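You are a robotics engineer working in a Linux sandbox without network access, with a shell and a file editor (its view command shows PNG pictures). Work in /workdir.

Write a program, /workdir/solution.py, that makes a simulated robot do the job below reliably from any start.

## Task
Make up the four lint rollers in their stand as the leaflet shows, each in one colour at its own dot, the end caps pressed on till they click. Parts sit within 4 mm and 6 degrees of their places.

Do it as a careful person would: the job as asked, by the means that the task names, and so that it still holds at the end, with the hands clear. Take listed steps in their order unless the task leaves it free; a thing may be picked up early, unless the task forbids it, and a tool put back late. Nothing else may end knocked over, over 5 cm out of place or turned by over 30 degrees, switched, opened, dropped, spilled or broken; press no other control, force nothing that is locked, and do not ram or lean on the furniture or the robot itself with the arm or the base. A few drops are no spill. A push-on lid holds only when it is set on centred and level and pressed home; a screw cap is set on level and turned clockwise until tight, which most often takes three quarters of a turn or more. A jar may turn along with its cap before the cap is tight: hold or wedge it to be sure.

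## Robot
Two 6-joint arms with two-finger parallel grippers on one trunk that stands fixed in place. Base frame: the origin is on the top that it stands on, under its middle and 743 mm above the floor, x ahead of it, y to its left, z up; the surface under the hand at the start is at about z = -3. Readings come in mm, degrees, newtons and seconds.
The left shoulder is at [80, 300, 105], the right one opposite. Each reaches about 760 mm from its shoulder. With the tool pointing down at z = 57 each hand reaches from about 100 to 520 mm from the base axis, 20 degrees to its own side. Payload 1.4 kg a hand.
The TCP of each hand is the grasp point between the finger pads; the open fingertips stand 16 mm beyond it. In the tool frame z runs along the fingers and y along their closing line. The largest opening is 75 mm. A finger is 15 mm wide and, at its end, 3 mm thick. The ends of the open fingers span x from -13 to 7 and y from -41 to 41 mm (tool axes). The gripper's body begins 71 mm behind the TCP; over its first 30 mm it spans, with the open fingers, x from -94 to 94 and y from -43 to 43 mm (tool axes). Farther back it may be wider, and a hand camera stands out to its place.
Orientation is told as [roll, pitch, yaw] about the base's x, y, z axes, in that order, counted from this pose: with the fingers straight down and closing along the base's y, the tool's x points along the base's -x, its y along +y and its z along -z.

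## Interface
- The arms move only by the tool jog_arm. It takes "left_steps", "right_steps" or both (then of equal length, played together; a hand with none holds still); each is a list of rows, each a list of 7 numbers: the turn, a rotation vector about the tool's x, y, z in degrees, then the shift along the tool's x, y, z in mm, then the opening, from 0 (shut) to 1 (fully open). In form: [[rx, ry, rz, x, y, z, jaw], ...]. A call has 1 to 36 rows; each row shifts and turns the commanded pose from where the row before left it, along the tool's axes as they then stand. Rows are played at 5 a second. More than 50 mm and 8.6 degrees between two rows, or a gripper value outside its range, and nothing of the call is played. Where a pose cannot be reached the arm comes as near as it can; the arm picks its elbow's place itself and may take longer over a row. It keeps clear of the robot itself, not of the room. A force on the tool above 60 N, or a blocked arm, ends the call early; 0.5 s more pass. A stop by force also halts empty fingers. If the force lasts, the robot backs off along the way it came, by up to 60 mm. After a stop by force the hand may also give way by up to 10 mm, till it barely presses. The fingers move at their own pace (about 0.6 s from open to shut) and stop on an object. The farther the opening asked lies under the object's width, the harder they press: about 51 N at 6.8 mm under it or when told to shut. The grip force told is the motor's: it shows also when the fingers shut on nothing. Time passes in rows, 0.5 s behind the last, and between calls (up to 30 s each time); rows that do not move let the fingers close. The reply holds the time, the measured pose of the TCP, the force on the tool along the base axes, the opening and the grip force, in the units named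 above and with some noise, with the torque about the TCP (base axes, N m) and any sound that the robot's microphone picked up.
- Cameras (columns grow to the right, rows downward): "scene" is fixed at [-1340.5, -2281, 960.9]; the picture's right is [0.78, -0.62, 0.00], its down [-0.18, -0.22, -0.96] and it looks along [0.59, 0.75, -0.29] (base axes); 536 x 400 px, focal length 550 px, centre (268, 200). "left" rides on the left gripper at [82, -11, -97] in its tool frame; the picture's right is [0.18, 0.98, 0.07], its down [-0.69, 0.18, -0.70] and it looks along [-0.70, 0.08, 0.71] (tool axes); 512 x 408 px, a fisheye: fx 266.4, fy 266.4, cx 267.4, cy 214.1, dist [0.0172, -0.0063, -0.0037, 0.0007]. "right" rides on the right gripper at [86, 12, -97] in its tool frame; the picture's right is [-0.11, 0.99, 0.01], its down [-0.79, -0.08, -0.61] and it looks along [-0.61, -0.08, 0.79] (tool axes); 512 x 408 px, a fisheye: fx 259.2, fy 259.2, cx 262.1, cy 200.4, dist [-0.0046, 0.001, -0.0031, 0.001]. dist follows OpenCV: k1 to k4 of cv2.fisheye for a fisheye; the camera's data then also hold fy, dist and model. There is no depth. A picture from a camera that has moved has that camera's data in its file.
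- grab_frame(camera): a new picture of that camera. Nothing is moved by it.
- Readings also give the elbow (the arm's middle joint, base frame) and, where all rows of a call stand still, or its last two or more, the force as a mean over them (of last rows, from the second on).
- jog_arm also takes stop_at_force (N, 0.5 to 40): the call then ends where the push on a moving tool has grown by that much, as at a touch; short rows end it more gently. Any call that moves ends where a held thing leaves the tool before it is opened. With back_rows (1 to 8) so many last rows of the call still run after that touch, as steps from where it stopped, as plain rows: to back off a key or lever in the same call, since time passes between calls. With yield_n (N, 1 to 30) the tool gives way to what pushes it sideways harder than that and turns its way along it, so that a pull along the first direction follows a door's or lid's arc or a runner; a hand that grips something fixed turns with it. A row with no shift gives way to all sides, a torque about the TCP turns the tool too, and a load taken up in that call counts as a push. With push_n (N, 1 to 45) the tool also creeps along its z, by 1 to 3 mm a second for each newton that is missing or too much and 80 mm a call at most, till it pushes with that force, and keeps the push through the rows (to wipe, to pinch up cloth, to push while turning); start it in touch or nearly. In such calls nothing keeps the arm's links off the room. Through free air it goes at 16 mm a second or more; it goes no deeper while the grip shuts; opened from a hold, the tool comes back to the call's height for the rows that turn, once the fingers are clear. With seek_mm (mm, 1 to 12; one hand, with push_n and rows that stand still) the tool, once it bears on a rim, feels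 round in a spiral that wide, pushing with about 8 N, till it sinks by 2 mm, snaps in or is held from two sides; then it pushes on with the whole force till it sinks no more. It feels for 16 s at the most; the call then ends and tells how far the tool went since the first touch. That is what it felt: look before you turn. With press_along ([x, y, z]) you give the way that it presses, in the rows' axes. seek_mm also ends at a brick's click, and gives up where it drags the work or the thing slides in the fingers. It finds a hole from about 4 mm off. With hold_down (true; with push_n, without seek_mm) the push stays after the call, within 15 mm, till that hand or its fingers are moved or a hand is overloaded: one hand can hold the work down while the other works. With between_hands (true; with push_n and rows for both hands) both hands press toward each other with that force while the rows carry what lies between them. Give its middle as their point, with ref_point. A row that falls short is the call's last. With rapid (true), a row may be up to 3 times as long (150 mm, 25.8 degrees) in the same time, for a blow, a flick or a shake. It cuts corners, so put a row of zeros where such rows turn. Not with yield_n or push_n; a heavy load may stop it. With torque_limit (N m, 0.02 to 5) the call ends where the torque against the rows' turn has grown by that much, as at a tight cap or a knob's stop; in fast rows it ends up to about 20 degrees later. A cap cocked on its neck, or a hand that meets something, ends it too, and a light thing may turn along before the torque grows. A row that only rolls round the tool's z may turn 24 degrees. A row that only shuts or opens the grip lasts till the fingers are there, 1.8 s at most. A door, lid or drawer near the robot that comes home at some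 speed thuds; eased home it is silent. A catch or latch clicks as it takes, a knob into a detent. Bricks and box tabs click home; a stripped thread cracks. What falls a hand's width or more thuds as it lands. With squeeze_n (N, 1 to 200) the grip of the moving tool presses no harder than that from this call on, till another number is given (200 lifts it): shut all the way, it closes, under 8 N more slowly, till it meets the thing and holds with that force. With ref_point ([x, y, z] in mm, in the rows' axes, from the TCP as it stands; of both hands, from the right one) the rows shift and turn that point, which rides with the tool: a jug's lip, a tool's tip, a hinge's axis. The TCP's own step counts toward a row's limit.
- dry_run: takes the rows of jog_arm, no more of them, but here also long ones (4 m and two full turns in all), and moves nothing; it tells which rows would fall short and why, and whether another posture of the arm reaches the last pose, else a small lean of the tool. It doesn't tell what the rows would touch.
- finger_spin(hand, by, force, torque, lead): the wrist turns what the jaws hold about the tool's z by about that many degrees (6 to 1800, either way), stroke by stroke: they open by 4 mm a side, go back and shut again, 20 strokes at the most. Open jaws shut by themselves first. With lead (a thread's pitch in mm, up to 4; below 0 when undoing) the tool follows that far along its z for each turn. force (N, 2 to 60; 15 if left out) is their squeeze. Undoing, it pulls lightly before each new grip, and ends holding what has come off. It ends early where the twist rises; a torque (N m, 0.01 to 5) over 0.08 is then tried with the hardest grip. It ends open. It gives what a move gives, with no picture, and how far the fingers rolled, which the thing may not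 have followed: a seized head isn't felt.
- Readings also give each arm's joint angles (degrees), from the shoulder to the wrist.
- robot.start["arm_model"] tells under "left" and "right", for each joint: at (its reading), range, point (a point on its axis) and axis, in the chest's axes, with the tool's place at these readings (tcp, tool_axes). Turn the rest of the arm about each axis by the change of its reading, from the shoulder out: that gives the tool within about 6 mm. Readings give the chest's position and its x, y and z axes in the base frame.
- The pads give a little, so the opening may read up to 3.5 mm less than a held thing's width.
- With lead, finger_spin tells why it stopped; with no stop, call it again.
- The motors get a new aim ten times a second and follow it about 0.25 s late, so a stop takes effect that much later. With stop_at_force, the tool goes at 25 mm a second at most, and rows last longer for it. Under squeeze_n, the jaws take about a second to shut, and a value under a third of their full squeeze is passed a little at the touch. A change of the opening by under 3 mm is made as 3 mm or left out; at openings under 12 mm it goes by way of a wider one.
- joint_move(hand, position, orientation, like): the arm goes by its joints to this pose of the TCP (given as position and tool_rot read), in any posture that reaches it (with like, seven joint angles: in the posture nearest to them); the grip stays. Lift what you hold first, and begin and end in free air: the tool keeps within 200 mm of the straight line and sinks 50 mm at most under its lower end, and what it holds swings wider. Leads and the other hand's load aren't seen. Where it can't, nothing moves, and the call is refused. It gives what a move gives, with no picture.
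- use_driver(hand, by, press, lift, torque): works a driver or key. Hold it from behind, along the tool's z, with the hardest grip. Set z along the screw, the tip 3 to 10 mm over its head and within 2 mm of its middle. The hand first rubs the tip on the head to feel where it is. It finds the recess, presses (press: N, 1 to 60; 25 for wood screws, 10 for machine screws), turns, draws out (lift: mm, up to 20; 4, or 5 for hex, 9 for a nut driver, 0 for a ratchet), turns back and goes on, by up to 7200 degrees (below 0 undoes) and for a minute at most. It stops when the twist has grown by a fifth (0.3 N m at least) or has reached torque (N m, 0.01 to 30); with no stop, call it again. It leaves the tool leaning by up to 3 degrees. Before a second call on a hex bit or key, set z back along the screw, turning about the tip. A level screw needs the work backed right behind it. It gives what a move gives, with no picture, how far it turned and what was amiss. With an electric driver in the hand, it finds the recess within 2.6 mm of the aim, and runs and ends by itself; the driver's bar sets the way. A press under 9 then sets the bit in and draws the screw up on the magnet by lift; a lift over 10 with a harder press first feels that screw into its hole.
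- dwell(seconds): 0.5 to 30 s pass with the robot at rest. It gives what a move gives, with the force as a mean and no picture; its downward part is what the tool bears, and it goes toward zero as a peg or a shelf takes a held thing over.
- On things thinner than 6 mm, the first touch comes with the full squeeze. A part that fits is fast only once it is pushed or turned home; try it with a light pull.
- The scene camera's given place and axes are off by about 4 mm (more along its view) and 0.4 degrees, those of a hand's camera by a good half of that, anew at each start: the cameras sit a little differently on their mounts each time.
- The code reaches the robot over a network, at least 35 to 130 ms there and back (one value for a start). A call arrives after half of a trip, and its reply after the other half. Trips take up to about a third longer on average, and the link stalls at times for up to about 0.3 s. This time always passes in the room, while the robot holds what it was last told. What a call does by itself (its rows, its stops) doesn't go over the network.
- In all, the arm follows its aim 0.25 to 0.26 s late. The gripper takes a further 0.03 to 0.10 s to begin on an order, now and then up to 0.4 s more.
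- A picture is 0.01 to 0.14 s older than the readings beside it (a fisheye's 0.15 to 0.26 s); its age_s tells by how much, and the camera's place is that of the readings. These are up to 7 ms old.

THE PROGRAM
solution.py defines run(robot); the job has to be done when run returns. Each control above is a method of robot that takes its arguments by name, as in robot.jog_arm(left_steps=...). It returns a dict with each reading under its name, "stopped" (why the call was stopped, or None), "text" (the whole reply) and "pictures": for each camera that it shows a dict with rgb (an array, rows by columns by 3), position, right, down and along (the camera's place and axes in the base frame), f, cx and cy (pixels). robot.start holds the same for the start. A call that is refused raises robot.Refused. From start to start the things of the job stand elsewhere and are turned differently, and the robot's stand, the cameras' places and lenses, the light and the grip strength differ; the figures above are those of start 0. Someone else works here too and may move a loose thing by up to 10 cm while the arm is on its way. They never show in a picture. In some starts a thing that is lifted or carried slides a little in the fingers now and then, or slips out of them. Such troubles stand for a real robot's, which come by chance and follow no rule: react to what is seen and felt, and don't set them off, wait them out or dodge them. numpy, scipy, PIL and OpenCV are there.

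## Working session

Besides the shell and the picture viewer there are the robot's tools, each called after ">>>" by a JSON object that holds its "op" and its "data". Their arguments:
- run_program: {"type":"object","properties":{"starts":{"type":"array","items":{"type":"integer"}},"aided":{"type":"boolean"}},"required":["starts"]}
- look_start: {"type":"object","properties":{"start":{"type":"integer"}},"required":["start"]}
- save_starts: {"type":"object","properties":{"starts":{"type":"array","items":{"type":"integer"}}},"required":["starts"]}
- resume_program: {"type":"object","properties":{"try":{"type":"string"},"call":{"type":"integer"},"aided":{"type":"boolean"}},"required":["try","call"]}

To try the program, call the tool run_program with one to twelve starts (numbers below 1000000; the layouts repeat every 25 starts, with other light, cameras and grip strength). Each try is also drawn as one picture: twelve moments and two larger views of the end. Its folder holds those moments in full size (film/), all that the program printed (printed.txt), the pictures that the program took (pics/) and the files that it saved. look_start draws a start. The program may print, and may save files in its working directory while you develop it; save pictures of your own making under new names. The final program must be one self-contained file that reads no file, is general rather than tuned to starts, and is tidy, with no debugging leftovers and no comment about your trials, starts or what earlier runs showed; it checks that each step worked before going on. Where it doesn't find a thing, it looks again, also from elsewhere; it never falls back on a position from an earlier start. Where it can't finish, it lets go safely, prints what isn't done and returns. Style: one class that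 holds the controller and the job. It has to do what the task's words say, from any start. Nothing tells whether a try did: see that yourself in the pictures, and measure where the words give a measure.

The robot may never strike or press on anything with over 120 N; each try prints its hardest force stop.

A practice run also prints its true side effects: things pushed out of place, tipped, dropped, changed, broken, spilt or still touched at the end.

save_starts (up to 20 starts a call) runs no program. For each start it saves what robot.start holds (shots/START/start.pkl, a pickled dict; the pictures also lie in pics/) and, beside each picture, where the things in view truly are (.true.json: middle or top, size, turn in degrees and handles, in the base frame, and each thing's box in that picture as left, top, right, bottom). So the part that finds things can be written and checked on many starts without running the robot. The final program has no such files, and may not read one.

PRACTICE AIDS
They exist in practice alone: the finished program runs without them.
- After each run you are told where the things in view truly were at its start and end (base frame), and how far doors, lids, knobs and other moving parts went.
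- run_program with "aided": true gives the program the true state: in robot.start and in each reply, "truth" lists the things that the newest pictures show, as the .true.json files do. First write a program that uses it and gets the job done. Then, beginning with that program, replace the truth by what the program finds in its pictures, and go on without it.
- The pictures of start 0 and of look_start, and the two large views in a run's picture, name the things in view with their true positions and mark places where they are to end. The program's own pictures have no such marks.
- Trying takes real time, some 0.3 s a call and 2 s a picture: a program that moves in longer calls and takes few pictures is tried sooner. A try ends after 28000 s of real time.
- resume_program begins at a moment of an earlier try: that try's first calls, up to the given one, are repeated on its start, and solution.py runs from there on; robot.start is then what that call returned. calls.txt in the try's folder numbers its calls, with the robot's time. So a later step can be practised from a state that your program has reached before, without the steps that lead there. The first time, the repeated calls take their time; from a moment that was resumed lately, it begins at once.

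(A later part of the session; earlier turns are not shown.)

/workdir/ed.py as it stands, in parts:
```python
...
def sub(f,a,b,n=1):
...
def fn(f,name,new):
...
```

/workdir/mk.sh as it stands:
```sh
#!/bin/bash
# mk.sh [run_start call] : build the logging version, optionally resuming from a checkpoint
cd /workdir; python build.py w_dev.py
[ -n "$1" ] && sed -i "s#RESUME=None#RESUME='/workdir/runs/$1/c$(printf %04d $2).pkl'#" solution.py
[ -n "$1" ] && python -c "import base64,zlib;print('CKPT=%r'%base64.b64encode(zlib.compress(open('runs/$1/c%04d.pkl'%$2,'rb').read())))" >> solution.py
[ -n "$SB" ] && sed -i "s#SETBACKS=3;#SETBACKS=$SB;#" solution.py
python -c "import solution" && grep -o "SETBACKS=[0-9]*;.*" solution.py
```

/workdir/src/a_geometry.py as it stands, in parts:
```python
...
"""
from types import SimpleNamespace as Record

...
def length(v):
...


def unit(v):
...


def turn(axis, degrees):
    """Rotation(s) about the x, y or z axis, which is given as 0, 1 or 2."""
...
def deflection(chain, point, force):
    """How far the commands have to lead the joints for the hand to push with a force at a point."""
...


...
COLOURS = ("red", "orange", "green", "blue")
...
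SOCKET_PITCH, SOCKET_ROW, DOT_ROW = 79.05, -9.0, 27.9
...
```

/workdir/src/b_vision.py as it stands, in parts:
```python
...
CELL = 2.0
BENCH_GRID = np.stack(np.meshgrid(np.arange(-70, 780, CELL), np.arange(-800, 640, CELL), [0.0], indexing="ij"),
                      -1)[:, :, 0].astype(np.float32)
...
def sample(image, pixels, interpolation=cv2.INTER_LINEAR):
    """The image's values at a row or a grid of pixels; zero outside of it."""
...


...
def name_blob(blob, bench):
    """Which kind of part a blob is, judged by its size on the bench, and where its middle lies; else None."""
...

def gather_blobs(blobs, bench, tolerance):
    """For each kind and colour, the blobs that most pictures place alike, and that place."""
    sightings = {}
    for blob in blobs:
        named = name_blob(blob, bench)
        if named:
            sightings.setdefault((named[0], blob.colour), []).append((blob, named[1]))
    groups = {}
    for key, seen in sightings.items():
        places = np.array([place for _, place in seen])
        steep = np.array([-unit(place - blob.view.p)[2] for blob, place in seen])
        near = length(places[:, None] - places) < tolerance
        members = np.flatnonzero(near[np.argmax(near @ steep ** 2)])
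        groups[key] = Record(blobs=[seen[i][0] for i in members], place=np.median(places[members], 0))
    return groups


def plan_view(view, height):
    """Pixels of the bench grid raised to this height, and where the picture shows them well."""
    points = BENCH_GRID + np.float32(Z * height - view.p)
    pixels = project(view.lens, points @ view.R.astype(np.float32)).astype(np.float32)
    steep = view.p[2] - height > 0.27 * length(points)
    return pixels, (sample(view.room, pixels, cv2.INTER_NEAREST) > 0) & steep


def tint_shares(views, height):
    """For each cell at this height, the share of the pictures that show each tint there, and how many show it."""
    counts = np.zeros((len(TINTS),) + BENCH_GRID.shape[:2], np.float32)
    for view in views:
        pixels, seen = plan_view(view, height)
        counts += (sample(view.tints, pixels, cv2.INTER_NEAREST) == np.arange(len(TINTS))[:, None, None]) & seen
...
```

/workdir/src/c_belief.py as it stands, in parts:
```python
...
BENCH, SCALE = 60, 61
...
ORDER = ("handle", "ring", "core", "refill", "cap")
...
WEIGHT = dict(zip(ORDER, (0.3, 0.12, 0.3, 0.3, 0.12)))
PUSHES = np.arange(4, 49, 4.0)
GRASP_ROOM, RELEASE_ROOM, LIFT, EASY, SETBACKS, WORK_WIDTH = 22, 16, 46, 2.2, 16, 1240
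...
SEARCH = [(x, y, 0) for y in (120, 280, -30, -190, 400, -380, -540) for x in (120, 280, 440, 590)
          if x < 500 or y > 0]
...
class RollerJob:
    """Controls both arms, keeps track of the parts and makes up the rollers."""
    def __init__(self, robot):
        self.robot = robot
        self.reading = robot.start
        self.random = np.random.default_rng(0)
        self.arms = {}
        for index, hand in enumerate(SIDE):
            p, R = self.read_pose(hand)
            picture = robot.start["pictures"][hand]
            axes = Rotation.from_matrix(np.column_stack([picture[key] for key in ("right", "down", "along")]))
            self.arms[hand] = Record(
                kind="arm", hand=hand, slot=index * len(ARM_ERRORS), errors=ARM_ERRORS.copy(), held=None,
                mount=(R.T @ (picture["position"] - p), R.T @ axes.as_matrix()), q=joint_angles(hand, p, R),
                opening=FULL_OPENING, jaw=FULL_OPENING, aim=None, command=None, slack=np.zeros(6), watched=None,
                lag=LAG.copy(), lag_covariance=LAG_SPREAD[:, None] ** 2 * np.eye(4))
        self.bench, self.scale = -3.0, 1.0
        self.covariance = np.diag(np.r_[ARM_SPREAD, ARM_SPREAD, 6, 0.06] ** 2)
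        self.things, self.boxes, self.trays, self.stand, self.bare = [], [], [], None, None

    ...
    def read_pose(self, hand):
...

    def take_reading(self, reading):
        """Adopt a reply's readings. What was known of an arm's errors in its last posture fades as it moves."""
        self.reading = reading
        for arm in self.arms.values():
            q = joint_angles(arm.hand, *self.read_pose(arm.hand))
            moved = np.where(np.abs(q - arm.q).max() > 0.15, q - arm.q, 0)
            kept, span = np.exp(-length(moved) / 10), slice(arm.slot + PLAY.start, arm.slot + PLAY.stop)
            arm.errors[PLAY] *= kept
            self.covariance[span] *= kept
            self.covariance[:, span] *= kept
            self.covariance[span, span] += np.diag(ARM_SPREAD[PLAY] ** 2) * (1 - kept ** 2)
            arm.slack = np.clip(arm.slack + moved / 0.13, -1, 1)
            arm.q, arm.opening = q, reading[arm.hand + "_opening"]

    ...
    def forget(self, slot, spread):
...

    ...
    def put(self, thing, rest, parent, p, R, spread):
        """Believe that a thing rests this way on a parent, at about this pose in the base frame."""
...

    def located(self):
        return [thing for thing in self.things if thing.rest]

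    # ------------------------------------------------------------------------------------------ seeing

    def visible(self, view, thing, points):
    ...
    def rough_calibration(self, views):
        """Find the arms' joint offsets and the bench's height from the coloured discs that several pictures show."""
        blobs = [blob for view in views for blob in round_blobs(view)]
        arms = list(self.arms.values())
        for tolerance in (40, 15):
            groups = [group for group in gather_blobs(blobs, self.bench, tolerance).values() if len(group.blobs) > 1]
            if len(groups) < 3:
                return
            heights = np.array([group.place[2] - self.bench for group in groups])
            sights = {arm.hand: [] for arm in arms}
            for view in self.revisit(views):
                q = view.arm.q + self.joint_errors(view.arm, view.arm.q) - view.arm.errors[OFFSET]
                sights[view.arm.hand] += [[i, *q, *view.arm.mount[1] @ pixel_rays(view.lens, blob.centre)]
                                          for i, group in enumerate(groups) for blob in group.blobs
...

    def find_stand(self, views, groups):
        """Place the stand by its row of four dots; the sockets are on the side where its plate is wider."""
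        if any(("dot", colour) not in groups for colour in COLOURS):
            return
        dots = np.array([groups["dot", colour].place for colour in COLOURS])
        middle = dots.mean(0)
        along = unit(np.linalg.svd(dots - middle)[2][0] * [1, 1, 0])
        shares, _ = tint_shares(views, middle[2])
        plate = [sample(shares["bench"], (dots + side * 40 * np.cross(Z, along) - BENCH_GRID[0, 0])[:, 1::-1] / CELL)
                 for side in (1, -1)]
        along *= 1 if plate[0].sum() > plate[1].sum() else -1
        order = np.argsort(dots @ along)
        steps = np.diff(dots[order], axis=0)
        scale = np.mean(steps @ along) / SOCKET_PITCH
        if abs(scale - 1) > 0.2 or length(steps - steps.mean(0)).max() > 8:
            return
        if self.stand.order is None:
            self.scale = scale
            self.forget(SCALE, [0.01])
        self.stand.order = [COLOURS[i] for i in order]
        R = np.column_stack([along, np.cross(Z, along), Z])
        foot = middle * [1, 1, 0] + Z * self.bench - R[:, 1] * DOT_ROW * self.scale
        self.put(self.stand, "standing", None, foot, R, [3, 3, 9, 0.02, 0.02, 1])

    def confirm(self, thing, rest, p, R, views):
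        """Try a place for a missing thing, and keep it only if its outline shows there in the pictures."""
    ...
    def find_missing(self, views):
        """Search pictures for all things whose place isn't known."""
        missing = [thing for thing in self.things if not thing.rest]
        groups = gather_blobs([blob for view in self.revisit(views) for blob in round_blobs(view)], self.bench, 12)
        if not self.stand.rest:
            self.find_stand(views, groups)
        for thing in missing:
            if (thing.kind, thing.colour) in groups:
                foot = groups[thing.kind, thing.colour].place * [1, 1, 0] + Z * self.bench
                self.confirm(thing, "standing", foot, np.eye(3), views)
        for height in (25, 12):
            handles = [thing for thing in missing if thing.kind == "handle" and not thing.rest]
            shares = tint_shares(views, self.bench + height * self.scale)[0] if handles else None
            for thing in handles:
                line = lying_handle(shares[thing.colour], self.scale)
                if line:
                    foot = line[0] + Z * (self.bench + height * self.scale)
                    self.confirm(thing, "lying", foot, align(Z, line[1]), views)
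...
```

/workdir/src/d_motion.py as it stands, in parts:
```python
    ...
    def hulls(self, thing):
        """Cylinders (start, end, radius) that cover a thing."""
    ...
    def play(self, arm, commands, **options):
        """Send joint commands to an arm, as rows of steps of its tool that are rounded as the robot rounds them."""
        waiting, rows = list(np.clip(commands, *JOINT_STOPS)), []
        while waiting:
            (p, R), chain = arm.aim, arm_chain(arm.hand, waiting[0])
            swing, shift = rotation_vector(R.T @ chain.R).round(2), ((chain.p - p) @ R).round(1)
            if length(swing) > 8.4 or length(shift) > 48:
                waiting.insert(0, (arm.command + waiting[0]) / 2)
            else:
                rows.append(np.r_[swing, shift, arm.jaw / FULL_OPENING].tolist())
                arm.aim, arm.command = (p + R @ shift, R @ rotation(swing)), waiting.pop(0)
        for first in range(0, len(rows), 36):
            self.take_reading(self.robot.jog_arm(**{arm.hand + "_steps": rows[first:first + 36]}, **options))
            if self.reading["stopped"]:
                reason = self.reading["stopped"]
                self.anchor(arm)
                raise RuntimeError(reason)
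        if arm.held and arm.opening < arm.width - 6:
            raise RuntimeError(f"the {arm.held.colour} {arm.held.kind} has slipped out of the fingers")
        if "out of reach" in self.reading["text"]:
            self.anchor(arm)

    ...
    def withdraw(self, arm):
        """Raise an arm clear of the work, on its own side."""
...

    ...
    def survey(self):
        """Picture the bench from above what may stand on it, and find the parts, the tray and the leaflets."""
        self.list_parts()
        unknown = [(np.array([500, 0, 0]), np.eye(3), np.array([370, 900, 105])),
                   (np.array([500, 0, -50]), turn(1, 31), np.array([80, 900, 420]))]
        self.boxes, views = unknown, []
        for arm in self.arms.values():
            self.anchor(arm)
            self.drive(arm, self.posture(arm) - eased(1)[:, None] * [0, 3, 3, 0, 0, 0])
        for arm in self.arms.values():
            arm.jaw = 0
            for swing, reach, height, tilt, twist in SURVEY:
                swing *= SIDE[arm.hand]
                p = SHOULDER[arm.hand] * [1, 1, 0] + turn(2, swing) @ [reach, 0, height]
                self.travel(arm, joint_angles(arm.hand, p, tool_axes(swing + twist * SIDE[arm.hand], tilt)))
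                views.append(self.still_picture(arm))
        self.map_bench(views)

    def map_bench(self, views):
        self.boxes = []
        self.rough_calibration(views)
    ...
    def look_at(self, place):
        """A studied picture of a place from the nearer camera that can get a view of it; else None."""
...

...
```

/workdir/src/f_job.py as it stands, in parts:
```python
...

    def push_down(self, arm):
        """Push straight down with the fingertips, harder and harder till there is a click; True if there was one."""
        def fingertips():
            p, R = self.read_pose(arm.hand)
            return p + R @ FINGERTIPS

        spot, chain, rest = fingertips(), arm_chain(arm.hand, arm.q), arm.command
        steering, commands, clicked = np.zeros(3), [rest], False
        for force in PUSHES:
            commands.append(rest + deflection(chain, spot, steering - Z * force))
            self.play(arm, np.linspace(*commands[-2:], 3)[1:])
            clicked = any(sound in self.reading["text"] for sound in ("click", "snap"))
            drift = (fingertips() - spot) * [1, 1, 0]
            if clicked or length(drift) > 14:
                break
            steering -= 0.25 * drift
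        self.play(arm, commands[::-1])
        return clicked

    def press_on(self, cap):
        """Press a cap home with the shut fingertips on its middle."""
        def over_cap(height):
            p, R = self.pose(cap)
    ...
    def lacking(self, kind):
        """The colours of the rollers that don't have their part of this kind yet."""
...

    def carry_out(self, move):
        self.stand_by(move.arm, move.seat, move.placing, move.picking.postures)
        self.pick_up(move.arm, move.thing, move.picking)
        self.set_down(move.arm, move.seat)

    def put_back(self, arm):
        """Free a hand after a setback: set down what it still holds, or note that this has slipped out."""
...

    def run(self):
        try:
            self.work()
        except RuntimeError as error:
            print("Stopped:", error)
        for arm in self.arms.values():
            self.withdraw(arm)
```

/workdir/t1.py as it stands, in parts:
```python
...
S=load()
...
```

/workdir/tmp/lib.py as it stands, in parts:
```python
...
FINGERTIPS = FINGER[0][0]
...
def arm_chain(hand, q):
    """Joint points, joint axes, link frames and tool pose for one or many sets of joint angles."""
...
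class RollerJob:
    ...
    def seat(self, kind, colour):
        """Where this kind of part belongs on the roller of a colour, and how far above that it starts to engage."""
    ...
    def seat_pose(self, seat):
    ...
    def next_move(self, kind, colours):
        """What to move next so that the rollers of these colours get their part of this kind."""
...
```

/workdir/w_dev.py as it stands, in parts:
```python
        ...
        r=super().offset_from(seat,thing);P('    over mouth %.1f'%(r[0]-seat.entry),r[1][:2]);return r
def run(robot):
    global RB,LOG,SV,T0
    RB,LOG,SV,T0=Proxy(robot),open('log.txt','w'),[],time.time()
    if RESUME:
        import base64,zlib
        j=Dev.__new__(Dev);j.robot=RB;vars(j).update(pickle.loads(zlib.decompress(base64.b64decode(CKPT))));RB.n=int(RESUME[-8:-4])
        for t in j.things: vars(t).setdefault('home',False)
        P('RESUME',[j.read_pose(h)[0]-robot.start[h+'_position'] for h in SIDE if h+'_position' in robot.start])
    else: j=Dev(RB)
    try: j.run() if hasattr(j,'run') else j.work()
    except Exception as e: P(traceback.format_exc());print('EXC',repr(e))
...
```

View /workdir/tmp/a.png

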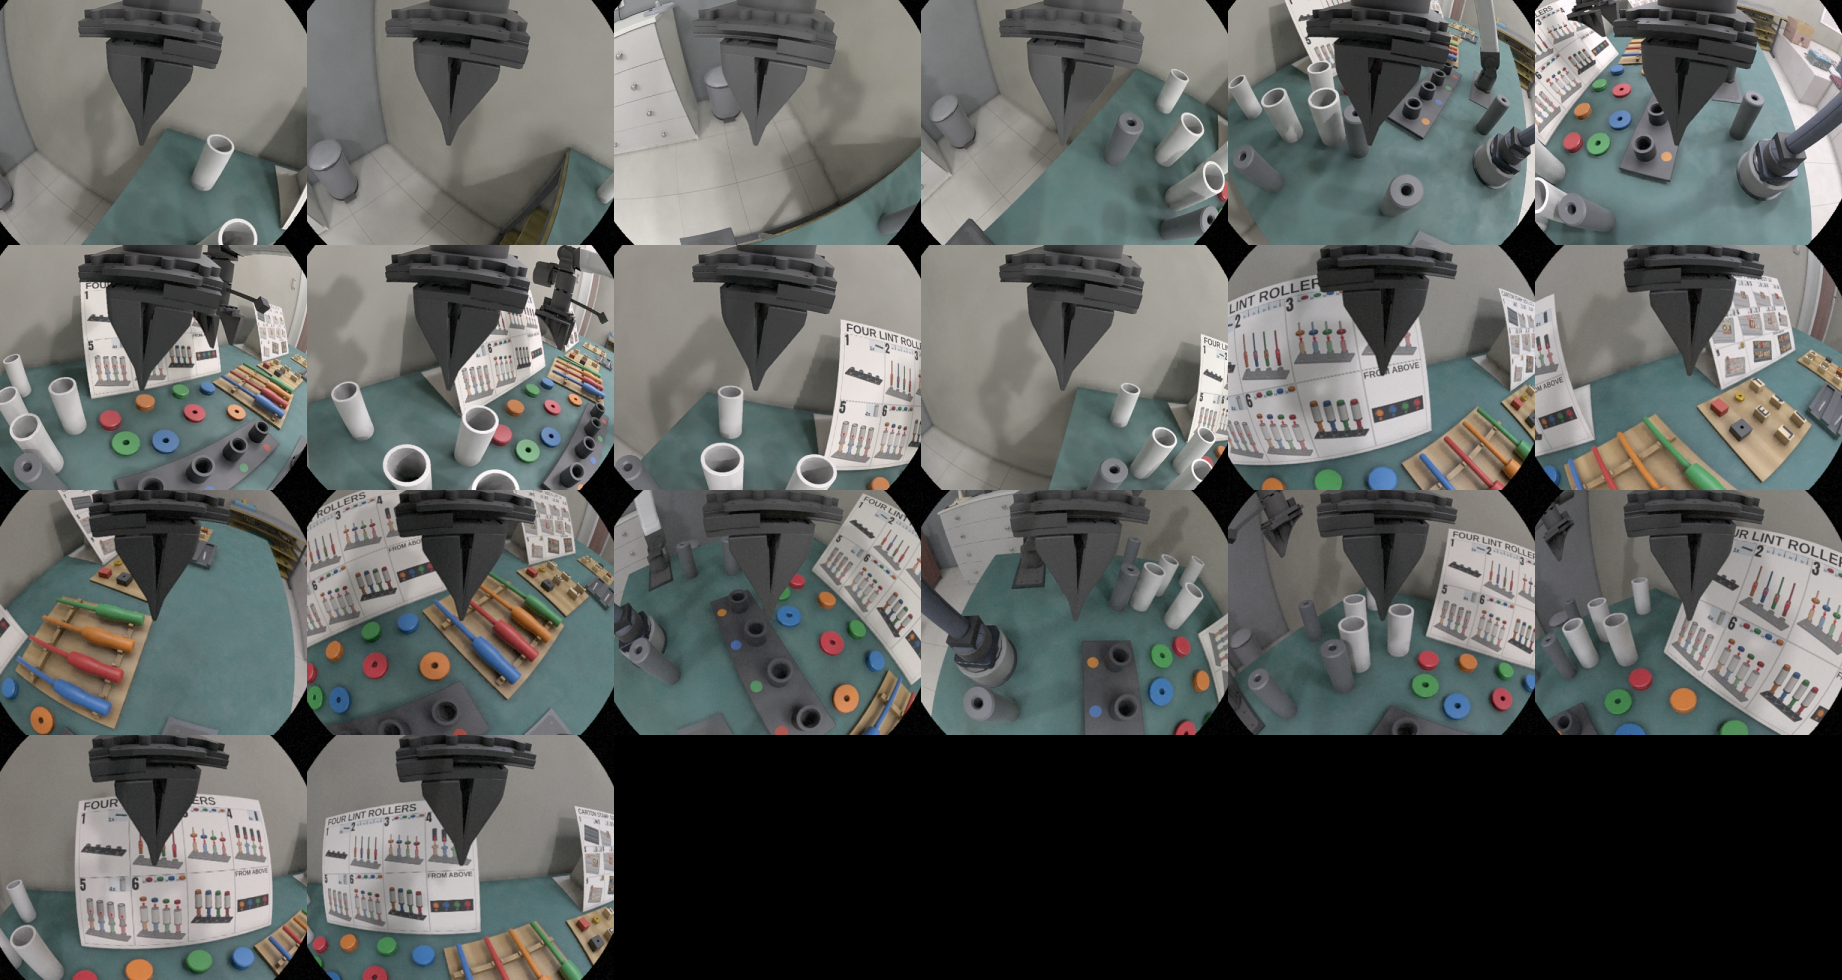

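```bash
cd /workdir && cat > e1.py <<'EOF'
from ed import *
fn('b_vision.py','gather_blobs','''
def gather_blobs(blobs, bench, tolerance):
    """For each kind and colour, the groups of blobs that the pictures place alike, the best attested first."""
    sightings, groups = {}, {}
    for blob in blobs:
        named = name_blob(blob, bench)
        if named:
            sightings.setdefault((named[0], blob.colour), []).append((blob, named[1]))
    for key, seen in sightings.items():
        places = np.array([place for _, place in seen])
        votes = np.array([unit(place - blob.view.p)[2] ** 2 for blob, place in seen])
        near, groups[key] = length(places[:, None] - places) < tolerance, []
        while votes.any() and len(groups[key]) < 5:
            members = np.flatnonzero(near[np.argmax(near @ votes)] & (votes > 0))
            groups[key].append(Record(blobs=[seen[i][0] for i in members], place=np.median(places[members], 0)))
            votes[members] = 0
    return groups


def row_of_dots(groups):
    """The four dots, in the order of the colours, that stand in the most even row of the right length; else None."""
    rows = []
    for choice in product(*[groups.get(("dot", colour), []) for colour in COLOURS]):
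        dots = np.array([group.place for group in choice])
        steps = np.diff(dots[np.argsort(dots @ (dots[1] - dots[0]))], axis=0)
        unevenness = length(steps - steps.mean(0)).max()
        if unevenness < 8 and abs(length(steps.mean(0)) / SOCKET_PITCH - 1) < 0.2:
            rows.append((unevenness, dots))
    return min(rows, key=lambda row: row[0])[1] if rows else None
''')
sub('a_geometry.py','from types import','from itertools import product\nfrom types import')
sub('c_belief.py','''groups = [group for group in gather_blobs(blobs, self.bench, tolerance).values() if len(group.blobs) > 1]''',
'''groups = [best for best, *_ in gather_blobs(blobs, self.bench, tolerance).values() if len(best.blobs) > 1]''')
fn('c_belief.py','find_stand','''
    def find_stand(self, views, groups):
        """Place the stand by its row of four dots; the sockets are on the side where its plate is wider."""
        dots = row_of_dots(groups)
        if dots is None:
            return
        middle = dots.mean(0)
        along = unit(np.linalg.svd(dots - middle)[2][0] * [1, 1, 0])
        shares, _ = tint_shares(views, middle[2])
        plate = [sample(shares["bench"], (dots + side * 40 * np.cross(Z, along) - BENCH_GRID[0, 0])[:, 1::-1] / CELL)
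                 for side in (1, -1)]
        along *= 1 if plate[0].sum() > plate[1].sum() else -1
        if self.stand.order is None:
            self.scale = np.ptp(dots @ along) / (3 * SOCKET_PITCH)
            self.forget(SCALE, [0.01])
        self.stand.order = [COLOURS[i] for i in np.argsort(dots @ along)]
        R = np.column_stack([along, np.cross(Z, along), Z])
        foot = middle * [1, 1, 0] + Z * self.bench - R[:, 1] * DOT_ROW * self.scale
        self.put(self.stand, "standing", None, foot, R, [3, 3, 9, 0.02, 0.02, 1])
''')
sub('c_belief.py','''            if (thing.kind, thing.colour) in groups:
                foot = groups[thing.kind, thing.colour].place * [1, 1, 0] + Z * self.bench
                self.confirm(thing, "standing", foot, np.eye(3), views)''','''            for group in groups.get((thing.kind, thing.colour), []):
                if self.confirm(thing, "standing", group.place * [1, 1, 0] + Z * self.bench, np.eye(3), views):
                    break''')
fn('c_belief.py','located','''
    def located(self):
        """The things whose place is known; the rollers' parts are lost along with their stand."""
        return [thing for thing in self.things if thing.rest and (self.stand.rest or not thing.seat)]
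''')
fn('d_motion.py','search','''
    def search(self, earlier=()):
        """Find the things that have gone missing: where they were, round about there, and all over the bench."""
        places, views = [], list(earlier)
        for thing in self.located():
            place = np.mean([hull[:2] for hull in self.hulls(thing)], (0, 1))
            for _ in range(3 if thing.seat or thing is self.stand else 1):
                if thing.missed >= 2 and (self.stand.rest or not thing.seat):
                    views += filter(None, [self.look_at(place)])
            if thing.missed >= 2 and (self.stand.rest or not thing.seat):
                thing.rest = thing.seat = None
                places += [place * [1, 1, 0] + turn(2, 137.5 * k) @ X * 45 * np.sqrt(k) for k in range(7)]
            elif not self.stand.rest:
                thing.missed = 0
        for place in places + [np.array(spot, float) for spot in 2 * SEARCH]:
            if all(thing.rest for thing in self.things):
                return
            views += filter(None, [self.look_at(place)])
            self.find_missing(views[-5:] if self.stand.rest else views[-30:])
        missing = [f"{thing.colour} {thing.kind}" for thing in self.things if not thing.rest]
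        if missing:
            raise RuntimeError("not found: " + ", ".join(missing))
''')
sub('d_motion.py','''        self.map_bench(views)

''','''        self.map_bench(views)
        self.search(views)

''')
sub('f_job.py','''        for force in PUSHES:
            commands.append(rest + deflection(chain, spot, steering - Z * force))
''','''        for force in PUSHES:
            lead = deflection(chain, spot, steering - Z * force)
            if np.abs(lead).max() > MOST_LEAD:
                break
            commands.append(rest + lead)
''')
sub('c_belief.py','PUSHES = np.arange(4, 49, 4.0)','PUSHES, MOST_LEAD = np.arange(4, 53, 4.0), 26')
EOF
python e1.py && OMP_NUM_THREADS=1 timeout 500 python t1.py runs/009_start0 runs/017_start1; grep -h "push\|PRESS\|!!" runs/019_start1/log.txt runs/021_start1/log.txt | cut -c1-170 | tail -62
```

```text
runs/009_start0 7s bench -4.2 scale 1.037 []
  err mean [-2.8   6.32 -1.73] sd [6.14 2.85 0.87] missed []
  boxes [ 448 -400  471   31] [ 616 -939  714  653]
runs/017_start1 9s bench -4.6 scale 1.033 []
  err mean [-0.43 -6.07 -3.2 ] sd [3.77 1.52 0.89] missed []
  boxes [ 406 -934  428 -647] [ 452 -340  486   86] [ 629 -725  725  646]
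964 PRESS red
976    push [198.7  93.7 244.2] [1.6, 3.4, 6.8] [ 0.3  0.6  1.4  2.2 -0.1  0.2] 67.0 [[201.0, -154.0, 232.0], [202.0, -72.0, 232.0], [204.0, 10.0, 232.0]] None
979    push [198.8  93.8 243.2] [1.2, 1.8, 9.5] [ 0.3  1.9  2.   4.6 -0.1  0. ] 69.0 [[201.0, -154.0, 232.0], [202.0, -72.0, 232.0], [204.0, 10.0, 232.0]] None
982    push [198.9  93.5 241.9] [1.4, -0.4, 11.2] [0.3 3.2 2.5 6.9 0.1 0.1] 71.0 [[201.0, -154.0, 232.0], [202.0, -72.0, 232.0], [204.0, 10.0, 232.0]] None
985    push [198.4  92.8 240.7] [0.2, 0.2, 14.5] [0.3 4.4 3.3 8.9 0.1 0.1] 73.0 [[201.0, -154.0, 232.0], [202.0, -72.0, 232.0], [204.0, 10.0, 232.0]] None
988    push [198.4  93.8 239.3] [-1.4, -2.0, 15.7] [ 0.2  5.5  4.  11.   0.2  0. ] 75.0 [[201.0, -154.0, 232.0], [202.0, -72.0, 232.0], [204.0, 10.0, 232.0]] None
991    push [198.5  93.6 234. ] [-0.3, -0.9, 19.6] [ 0.2  6.2  4.7 12.9  0.4  0. ] 77.0 [[201.0, -154.0, 232.0], [202.0, -72.0, 232.0], [204.0, 10.0, 232.0]] None
994   !! jog_arm heard: snap
994    push [199.1  93.7 231.2] [-0.2, -1.2, 22.2] [ 0.3  7.1  5.6 14.9  0.5 -0. ] 79.0 [[201.0, -154.0, 232.0], [202.0, -72.0, 232.0], [204.0, 10.0, 232.0]] snap
997    push [199.9  95.5 243.9] [-0.2, -1.0, -0.1] [ 0.4 -0.1 -0.6  0.7 -0.2  0.2] 64.0 [[201.0, -154.0, 232.0], [202.0, -72.0, 232.0], [204.0, 10.0, 232.0]] None
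1003 PRESS orange
1015    push [ 204.3 -151.7  241.6] [0.9, -2.3, 5.3] [ 0.2  0.5  1.1  2.8  0.2 -0.5] 63.0 [[200.0, -154.0, 232.0], [202.0, -72.0, 232.0]] None
1016    push [ 205.1 -151.2  240.3] [0.2, -2.3, 9.5] [ 0.1  1.7  2.   5.5  0.  -0.6] 66.0 [[200.0, -154.0, 232.0], [202.0, -72.0, 232.0]] None
1017    push [ 204.7 -150.8  239.2] [0.0, -0.9, 9.7] [ 0.2  3.   3.1  7.9  0.2 -0.6] 69.0 [[200.0, -154.0, 232.0], [202.0, -72.0, 232.0]] None
1018    push [ 205.2 -152.1  237.4] [0.5, -1.2, 14.7] [ 0.2  4.3  3.6 11.   0.2 -0.7] 71.0 [[201.0, -157.0, 231.0], [202.0, -72.0, 232.0]] None
1019    push [ 205.  -152.1  235.7] [0.5, 0.0, 15.3] [ 0.2  5.6  4.3 14.   0.4 -0.7] 74.0 [[201.0, -157.0, 231.0], [202.0, -72.0, 232.0]] None
1020    push [ 204.8 -151.8  232.1] [-0.6, 2.0, 18.0] [ 0.2  6.5  5.4 16.5  0.3 -0.5] 77.0 [[201.0, -157.0, 231.0], [202.0, -72.0, 232.0]] None
1021   !! jog_arm heard: snap
1021    push [ 204.7 -151.1  227.3] [-1.1, 0.3, 21.7] [ 0.2  7.4  6.3 18.9  0.4 -0.5] 80.0 [[200.0, -154.0, 230.0], [202.0, -72.0, 232.0]] snap
1022    push [ 205.1 -153.8  241.3] [-0.5, 0.9, -2.5] [ 0.1 -0.7 -0.5  0.6  0.  -0.1] 60.0 [[200.0, -154.0, 231.0], [202.0, -72.0, 232.0]] None
1026 PRESS green
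1038    push [207.6  10.3 239.4] [1.2, -1.8, 6.7] [-0.2  0.5  1.4  2.6  0.  -0. ] 70.0 [] None
1039    push [207.1  11.  238.7] [0.9, -0.6, 8.1] [-0.2  1.4  2.2  4.8  0.2 -0. ] 72.0 [] None
1040    push [207.1  11.3 238. ] [0.3, -2.1, 12.2] [-0.2  2.4  3.   6.8  0.3 -0.1] 74.0 [] None
1041    push [207.1  11.4 236.7] [0.6, -0.5, 15.6] [-0.1  3.4  3.4  9.   0.4 -0.2] 76.0 [] None
1042    push [207.3  11.5 233.4] [0.3, 0.2, 17.8] [-0.1  4.   4.1 10.8  0.5 -0.3] 78.0 [] None
1043    push [207.3  11.6 230.8] [-0.3, 1.2, 18.6] [-0.2  4.7  4.8 12.7  0.6 -0.3] 80.0 [] None
1044    push [207.5  11.6 230.2] [-0.8, 0.3, 21.7] [-0.2  5.4  5.8 14.4  0.9 -0.4] 82.0 [] None
1045   !! jog_arm heard: snap
1045    push [206.6  11.6 228.9] [0.3, -0.8, 25.2] [-0.1  6.2  6.7 16.   1.1 -0.5] 84.0 [] snap
1046    push [208.2  10.1 238.8] [-0.6, 1.1, 0.2] [-0.4 -0.1 -0.1  0.8 -0.2 -0. ] 68.0 [] None
1050 PRESS blue
1063    push [205.  -70.4 240.7] [1.2, -2.0, 6.3] [-0.2  0.4  1.4  2.3  0.1 -0. ] 68.0 [[200.0, -154.0, 231.0], [202.0, -73.0, 232.0], [204.0, 10.0, 231.0]] None
1064    push [205.  -69.5 239.7] [0.0, -2.7, 8.9] [-0.2  1.9  1.5  5.2  0.1 -0.1] 71.0 [[200.0, -154.0, 231.0], [202.0, -73.0, 232.0], [204.0, 10.0, 231.0]] None
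1065    push [204.7 -69.  238.8] [0.2, 0.3, 8.9] [-0.2  2.9  2.5  7.   0.2 -0.1] 73.0 [[200.0, -154.0, 231.0], [202.0, -73.0, 232.0], [204.0, 10.0, 231.0]] None
1066    push [204.  -67.8 237.5] [-0.3, 1.6, 11.5] [-0.1  4.   3.3  8.7  0.3 -0.1] 75.0 [[200.0, -154.0, 231.0], [202.0, -73.0, 232.0], [204.0, 10.0, 231.0]] None
1067    push [204.9 -69.4 236.7] [-1.2, 1.1, 16.6] [-0.1  5.   4.2 10.4  0.1 -0.2] 76.0 [[200.0, -154.0, 231.0], [203.0, -75.0, 231.0], [204.0, 10.0, 231.0]] None
1068    push [205.4 -70.5 231.1] [0.0, 0.9, 18.6] [-0.   5.2  5.2 12.3  0.3 -0.3] 78.0 [[200.0, -154.0, 231.0], [203.0, -75.0, 231.0], [204.0, 10.0, 231.0]] None
1069    push [205.4 -70.1 229.8] [0.6, 0.1, 24.0] [-0.1  6.3  6.  14.8  0.3 -0.3] 81.0 [[200.0, -154.0, 231.0], [203.0, -75.0, 231.0], [204.0, 10.0, 231.0]] None
1070   !! jog_arm heard: snap
1070    push [205.1 -69.3 228.2] [0.3, -1.6, 26.7] [-0.   7.3  6.9 17.   0.6 -0.3] 83.0 [[200.0, -154.0, 231.0], [203.0, -75.0, 230.0], [204.0, 10.0, 231.0]] snap
1071    push [205.1 -70.6 240.2] [0.2, 1.9, -1.4] [-0.3 -0.5 -0.1  0.2  0.   0. ] 66.0 [[200.0, -154.0, 231.0], [202.0, -74.0, 231.0], [204.0, 10.0, 231.0]] None
```

```bash
cd /workdir && cat > e1.py <<'EOF'
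from ed import *
sub('c_belief.py','''        self.reading = reading
        for arm in self.arms.values():
            q = joint''','''        self.reading = reading
        for arm in self.arms.values():
            q = joint''')
sub('d_motion.py','''            if self.reading["stopped"]:
                reason''','''            self.clicked |= any(sound in self.reading["text"] for sound in ("click", "snap"))
            if self.reading["stopped"]:
                reason''')
sub('c_belief.py','''        self.bench, self.scale = -3.0, 1.0
''','''        self.bench, self.scale, self.clicked = -3.0, 1.0, False
''')
fn('f_job.py','push_down','''
    def push_down(self, arm):
        """Push straight down with the fingertips, harder and harder till there is a click; True if there was one."""
        def fingertips():
            p, R = self.read_pose(arm.hand)
            return p + R @ FINGERTIPS

        spot, chain, rest = fingertips(), arm_chain(arm.hand, arm.q), arm.command
        steering, commands, self.clicked = np.zeros(3), [rest], False
        try:
            for force in PUSHES:
                commands.append(rest + deflection(chain, spot, steering - Z * force))
                self.play(arm, np.linspace(*commands[-2:], 3)[1:])
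                drift = (fingertips() - spot) * [1, 1, 0]
                if self.clicked or length(drift) > 14:
                    break
                steering -= 0.25 * drift
        except RuntimeError:
            commands = [rest]
        self.play(arm, commands[::-1])
        return self.clicked
''')
sub('c_belief.py','PUSHES, MOST_LEAD = np.arange(4, 53, 4.0), 26','PUSHES = np.arange(4, 53, 4.0)')
fn('f_job.py','work','''
    def inspect(self):
        """Look at each roller once more; True if nothing is missing from any."""
        for colour in COLOURS:
            self.look_at(self.seat_pose(self.seat("core", colour))[0] + Z * 60)
        return all(thing.missed < 2 for thing in self.things)

    def work(self):
        """Fit the parts in the leaflet's order, and take up again after each setback."""
        self.survey()
        setbacks = 0
        for _ in range(70):
            try:
                for arm in self.arms.values():
                    if arm.held:
                        self.put_back(arm)
                self.search()
                kind = next((kind for kind in ORDER if self.lacking(kind)), None)
                if self.loose_caps():
                    self.press_on(self.loose_caps()[0])
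                elif kind:
                    self.carry_out(self.next_move(kind, self.lacking(kind)))
                elif self.inspect():
                    return
            except (RuntimeError, self.robot.Refused) as setback:
                print("Setback:", setback)
                setbacks += 1
                if setbacks > SETBACKS:
                    raise
''')
sub('f_job.py','''    def carry_out(self, move):''','''    def loose_caps(self):
        return [thing for thing in self.things if thing.kind == "cap" and thing.seat and not thing.home]

    def carry_out(self, move):''')
s=open('src/f_job.py').read()
s=s[:s.index('    def run(self):')]+'''    def run(self):
        """Do the job; in any case end with the hands empty and clear, and tell what isn't done."""
        try:
            self.work()
        except (RuntimeError, self.robot.Refused) as error:
            print("Stopped:", error)
        for arm in 2 * list(self.arms.values()):
            try:
                if arm.held:
                    self.put_back(arm)
                self.withdraw(arm)
            except (RuntimeError, self.robot.Refused) as error:
                print("While clearing away:", error)
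        undone = [f"the {colour} roller has no {kind}" for kind in ORDER for colour in self.lacking(kind)]
        undone += [f"the {cap.colour} cap has not clicked" for cap in self.loose_caps()]
        print("Not done: " + "; ".join(undone) if undone else "All four rollers are made up.")
'''
open('src/f_job.py','w').write(s)
open('main.py','w').write('''

def run(robot):
    RollerJob(robot).run()
''')
EOF
python e1.py && OMP_NUM_THREADS=1 timeout 400 python fake.py 0 2 && SB=6 ./mk.sh && cat smoke.py && OMP_NUM_THREADS=1 timeout 100 python smoke.py | tail -5
```

```text
0 40s 724 3414 | *r2.4 *r2.0 l3.2 l4.5 r4.0 r2.6 | l2.2 l2.6 r2.9 r0.2 | l2.7 r3.6 l4.1 r3.9 | l2.8 l3.7 l4.1 l4.4 | l4.3 l4.6 l4.6 *l1.6 r2.6
2 47s 721 3532 | *r2.5 l4.5 *r2.3 l4.5 r3.5 r2.9 | r2.6 r2.7 r3.0 r3.1 | r4.2 r4.1 r4.2 l3.9 | l3.9 l4.2 r4.2 l4.4 | l4.4 l4.5 l4.6 *l2.8 r4.3
SETBACKS=6;RESUME=None
import sys,os;sys.path.insert(0,'/workdir');os.chdir('/workdir/tmp')
import fake,pickle,time
import solution
rb=fake.Robot(pickle.load(open('/workdir/shots/1/start.pkl','rb')));t=time.time()
solution.run(rb);print(rb.calls,rb.rows,time.time()-t)
```

>>> {"op": "run_program", "data": {"starts": [0,2,4,5]}}

```text
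start 0: the program ran to its end; ended at 765 s after 634 calls; force stops 0; side effects: none; picture: runs/022_start0/film.png
truly, at the start (base frame, mm): roller stand middle [207.0, -141.0, 19.0], turned -95.0 degrees; orange roller handle middle [309.0, -474.0, 24.0], turned -83.0 degrees; orange guard ring middle [286.0, -288.0, 3.0], turned -103.0 degrees; roller core middle [160.0, 175.0, 50.0], turned -33.0 degrees; sticky refill middle [407.0, 65.0, 50.0], turned -91.0 degrees; blue roller handle middle [295.0, -365.0, 24.0], turned -83.0 degrees; blue guard ring middle [304.0, -89.0, 3.0], turned -88.0 degrees; roller core middle [45.0, -92.0, 50.0], turned -146.0 degrees; sticky refill middle [330.0, 124.0, 50.0], turned -27.0 degrees; green roller handle middle [317.0, -530.0, 24.0], turned -82.0 degrees; green guard ring middle [329.0, -20.0, 3.0], turned -76.0 degrees; roller core middle [348.0, 273.0, 50.0], turned -107.0 degrees; sticky refill middle [560.0, 207.0, 50.0], turned 123.0 degrees; red roller handle middle [302.0, -420.0, 24.0], turned -83.0 degrees; red guard ring middle [339.0, -188.0, 3.0], turned 18.0 degrees; roller core middle [268.0, 118.0, 50.0], turned -21.0 degrees
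truly, at the end (base frame, mm): roller stand middle [207.0, -141.0, 19.0], turned -95.0 degrees; orange roller handle middle [226.0, -18.0, 120.0], turned -58.0 degrees; orange guard ring middle [332.0, -108.0, 3.0], turned -63.0 degrees; roller core middle [160.0, 175.0, 50.0], turned -33.0 degrees; sticky refill middle [407.0, 65.0, 50.0], turned -91.0 degrees; blue roller handle middle [218.0, -101.0, 120.0], turned -65.0 degrees; blue guard ring middle [218.0, -100.0, 110.0], turned -179.0 degrees; roller core middle [45.0, -92.0, 50.0], turned -146.0 degrees; green roller handle middle [212.0, -182.0, 120.0], turned -60.0 degrees; green guard ring middle [329.0, -20.0, 3.0], turned -76.0 degrees; roller core middle [348.0, 273.0, 50.0], turned -107.0 degrees; sticky refill middle [560.0, 207.0, 50.0], turned 123.0 degrees; red roller handle middle [205.0, -265.0, 120.0], turned -62.0 degrees; red guard ring middle [339.0, -188.0, 3.0], turned 18.0 degrees; roller core middle [268.0, 118.0, 50.0], turned -21.0 degrees; sticky refill middle [408.0, 174.0, 50.0], turned -43.0 degrees
Setback: the green handle does not go on
Setback: the orange ring is not where it was
Setback: the orange ring is not where it was
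Setback: the orange ring is not where it was
Setback: the orange ring is not where it was
Setback: the orange ring is not where it was
Setback: the orange ring is not where it was
Stopped: the orange ring is not where it was
Not done: the red roller has no ring; the orange roller has no ring; the green roller has no ring; the red roller has no core; the orange roller has no core; the green roller has no core; the blue roller has no core; the red roller has no refill; the orange roller has no refill; the green roller has no refill; the blue roller has no refill; the red roller has no cap; the orange roller has no cap; the green roller has no cap; the blue roller has no cap

start 2: the program ran to its end; ended at 544 s after 432 calls; force stops 0; side effects: none; picture: runs/022_start2/film.png
truly, at the start (base frame, mm): roller stand middle [275.0, -114.0, 20.0], turned -90.0 degrees; orange roller handle middle [353.0, -448.0, 25.0], turned -88.0 degrees; orange guard ring middle [374.0, -225.0, 4.0], turned -131.0 degrees; roller core middle [343.0, 268.0, 51.0], turned 156.0 degrees; sticky refill middle [391.0, 21.0, 51.0], turned -76.0 degrees; blue roller handle middle [349.0, -340.0, 25.0], turned -87.0 degrees; blue guard ring middle [376.0, -59.0, 4.0], turned -91.0 degrees; roller core middle [229.0, 131.0, 51.0], turned 161.0 degrees; sticky refill middle [204.0, 229.0, 51.0], turned 93.0 degrees; green roller handle middle [356.0, -503.0, 25.0], turned -87.0 degrees; green guard ring middle [390.0, 126.0, 4.0], turned -176.0 degrees; roller core middle [407.0, 190.0, 51.0], turned -82.0 degrees; sticky refill middle [490.0, 188.0, 51.0], turned 61.0 degrees; red roller handle middle [351.0, -393.0, 25.0], turned -88.0 degrees; red guard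 ring middle [392.0, -145.0, 4.0], turned -97.0 degrees; roller core middle [270.0, 200.0, 51.0], turned 175.0 degrees
truly, at the end (base frame, mm): roller stand middle [275.0, -114.0, 20.0], turned -90.0 degrees; orange roller handle middle [282.0, 8.0, 120.0], turned -73.0 degrees; orange guard ring middle [166.0, -61.0, 4.0], turned -111.0 degrees; sticky refill middle [391.0, 21.0, 51.0], turned -76.0 degrees; blue roller handle middle [283.0, -73.0, 120.0], turned -79.0 degrees; blue guard ring middle [283.0, -74.0, 110.0], turned -123.0 degrees; roller core middle [229.0, 131.0, 51.0], turned 161.0 degrees; sticky refill middle [204.0, 229.0, 51.0], turned 93.0 degrees; green roller handle middle [283.0, -155.0, 120.0], turned -77.0 degrees; green guard ring middle [390.0, 126.0, 4.0], turned -176.0 degrees; roller core middle [407.0, 190.0, 51.0], turned -82.0 degrees; sticky refill middle [490.0, 188.0, 51.0], turned 61.0 degrees; red roller handle middle [284.0, -237.0, 120.0], turned -114.0 degrees; red guard ring middle [284.0, -237.0, 110.0], turned -147.0 degrees; sticky refill middle [615.0, 190.0, 51.0], turned 43.0 degrees; orange end cap middle [465.0, -78.0, 7.0], turned -126.0 degrees
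Setback: stopped in row 8 (right hand): the held thing left the tool; the commanded pose is now the measured one
Setback: the blue ring is not where it was
Setback: the orange ring is not where it was
Setback: the orange ring is not where it was
Setback: the orange ring is not where it was
Setback: the orange ring is not where it was
Setback: the orange ring is not where it was
Stopped: the orange ring is not where it was
Not done: the orange roller has no ring; the green roller has no ring; the red roller has no core; the orange roller has no core; the green roller has no core; the blue roller has no core; the red roller has no refill; the orange roller has no refill; the green roller has no refill; the blue roller has no refill; the red roller has no cap; the orange roller has no cap; the green roller has no cap; the blue roller has no cap

start 4: the program ran to its end; ended at 607 s after 459 calls; force stops 0; side effects: none; picture: runs/022_start4/film.png
truly, at the start (base frame, mm): roller stand middle [279.0, -98.0, 17.0], turned -93.0 degrees; orange roller handle middle [345.0, -414.0, 22.0], turned -89.0 degrees; orange guard ring middle [362.0, -228.0, 2.0], turned -94.0 degrees; roller core middle [418.0, 96.0, 46.0], turned -6.0 degrees; sticky refill middle [84.0, 81.0, 46.0], turned -43.0 degrees; blue roller handle middle [342.0, -312.0, 22.0], turned -88.0 degrees; blue guard ring middle [130.0, -48.0, 2.0], turned 93.0 degrees; roller core middle [347.0, 289.0, 46.0], turned -72.0 degrees; sticky refill middle [121.0, 185.0, 46.0], turned 134.0 degrees; green roller handle middle [343.0, -475.0, 22.0], turned -95.0 degrees; green guard ring middle [223.0, 155.0, 2.0], turned 165.0 degrees; roller core middle [676.0, 122.0, 46.0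], turned -134.0 degrees; sticky refill middle [503.0, 159.0, 46.0], turned 79.0 degrees; red roller handle middle [343.0, -364.0, 22.0], turned -89.0 degrees; red guard ring middle [391.0, -58.0, 2.0], turned -129.0 degrees; roller core middle [314.0, 221.0, 46.0], turned -59.0 degrees
truly, at the end (base frame, mm): roller stand middle [279.0, -98.0, 17.0], turned -93.0 degrees; orange roller handle middle [294.0, 17.0, 111.0], turned -65.0 degrees; roller core middle [418.0, 96.0, 46.0], turned -6.0 degrees; sticky refill middle [84.0, 81.0, 46.0], turned -43.0 degrees; blue roller handle middle [289.0, -60.0, 111.0], turned -30.0 degrees; blue guard ring middle [288.0, -60.0, 102.0], turned -12.0 degrees; roller core middle [347.0, 289.0, 46.0], turned -72.0 degrees; sticky refill middle [121.0, 185.0, 46.0], turned 134.0 degrees; green roller handle middle [285.0, -137.0, 111.0], turned -94.0 degrees; green guard ring middle [223.0, 155.0, 2.0], turned 165.0 degrees; roller core middle [676.0, 122.0, 46.0], turned -134.0 degrees; sticky refill middle [503.0, 159.0, 46.0], turned 79.0 degrees; red roller handle middle [280.0, -214.0, 111.0], turned -87.0 degrees; red guard ring middle [280.0, -215.0, 102.0], turned 160.0 degrees; roller core middle [314.0, 221.0, 46.0], turned -59.0 degrees; sticky refill middle [595.0, 145.0, 46.0], turned -22.0 degrees
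Setback: the green ring is not where it was
Setback: the green ring is not where it was
Setback: the green ring is not where it was
Setback: the green ring is not where it was
Setback: the green ring is not where it was
Setback: the green ring is not where it was
Setback: the green ring is not where it was
Stopped: the green ring is not where it was
Not done: the green roller has no ring; the red roller has no core; the orange roller has no core; the green roller has no core; the blue roller has no core; the red roller has no refill; the orange roller has no refill; the green roller has no refill; the blue roller has no refill; the red roller has no cap; the orange roller has no cap; the green roller has no cap; the blue roller has no cap

start 5: the program ran to its end; ended at 767 s after 697 calls; force stops 0; side effects: none; picture: runs/022_start5/film.png
truly, at the start (base frame, mm): roller stand middle [260.0, -114.0, 15.0], turned -90.0 degrees; orange roller handle middle [274.0, -436.0, 20.0], turned -98.0 degrees; orange guard ring middle [355.0, -211.0, 1.0], turned 30.0 degrees; roller core middle [306.0, 292.0, 43.0], turned 123.0 degrees; sticky refill middle [584.0, 199.0, 43.0], turned -175.0 degrees; blue roller handle middle [288.0, -340.0, 20.0], turned -98.0 degrees; blue guard ring middle [377.0, -58.0, 1.0], turned -132.0 degrees; roller core middle [439.0, 339.0, 43.0], turned -80.0 degrees; sticky refill middle [385.0, 239.0, 43.0], turned 39.0 degrees; green roller handle middle [267.0, -487.0, 20.0], turned -98.0 degrees; green guard ring middle [485.0, 255.0, 1.0], turned 164.0 degrees; roller core middle [133.0, 2.0, 43.0], turned -151.0 degrees; sticky refill middle [445.0, 132.0, 43.0], turned -17.0 degrees; red roller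 handle middle [281.0, -388.0, 20.0], turned -98.0 degrees; red guard ring middle [381.0, -140.0, 1.0], turned -87.0 degrees; roller core middle [196.0, 123.0, 43.0], turned -22.0 degrees
truly, at the end (base frame, mm): roller stand middle [267.0, -111.0, 15.0], turned -89.0 degrees; orange roller handle middle [274.0, 0.0, 105.0], turned -63.0 degrees; orange guard ring middle [274.0, 0.0, 97.0], turned 71.0 degrees; roller core middle [306.0, 292.0, 43.0], turned 123.0 degrees; sticky refill middle [584.0, 199.0, 43.0], turned -175.0 degrees; blue roller handle middle [275.0, -74.0, 105.0], turned -41.0 degrees; blue guard ring middle [274.0, -74.0, 97.0], turned -142.0 degrees; green roller handle middle [275.0, -148.0, 105.0], turned -87.0 degrees; green guard ring middle [163.0, -80.0, 1.0], turned 94.0 degrees; roller core middle [133.0, 2.0, 43.0], turned -151.0 degrees; sticky refill middle [445.0, 132.0, 43.0], turned -17.0 degrees; red roller handle middle [276.0, -222.0, 105.0], turned -113.0 degrees; red guard ring middle [276.0, -222.0, 97.0], turned -145.0 degrees; roller core middle [196.0, 123.0, 43.0], turned -22.0 degrees; orange end cap middle [446.0, -52.0, 3.0], turned 91.0 degrees; blue end cap middle [449.0, -213.0, 3.0], turned 171.0 degrees
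Setback: the fingers did not close on the green ring
Setback: the fingers did not close on the green ring
Setback: the fingers did not close on the green ring
Setback: the fingers did not close on the green ring
Setback: the fingers did not close on the green ring
Setback: the fingers did not close on the green ring
Setback: the fingers did not close on the green ring
Stopped: the fingers did not close on the green ring
Not done: the green roller has no ring; the red roller has no core; the orange roller has no core; the green roller has no core; the blue roller has no core; the red roller has no refill; the orange roller has no refill; the green roller has no refill; the blue roller has no refill; the red roller has no cap; the orange roller has no cap; the green roller has no cap; the blue roller has no cap
```

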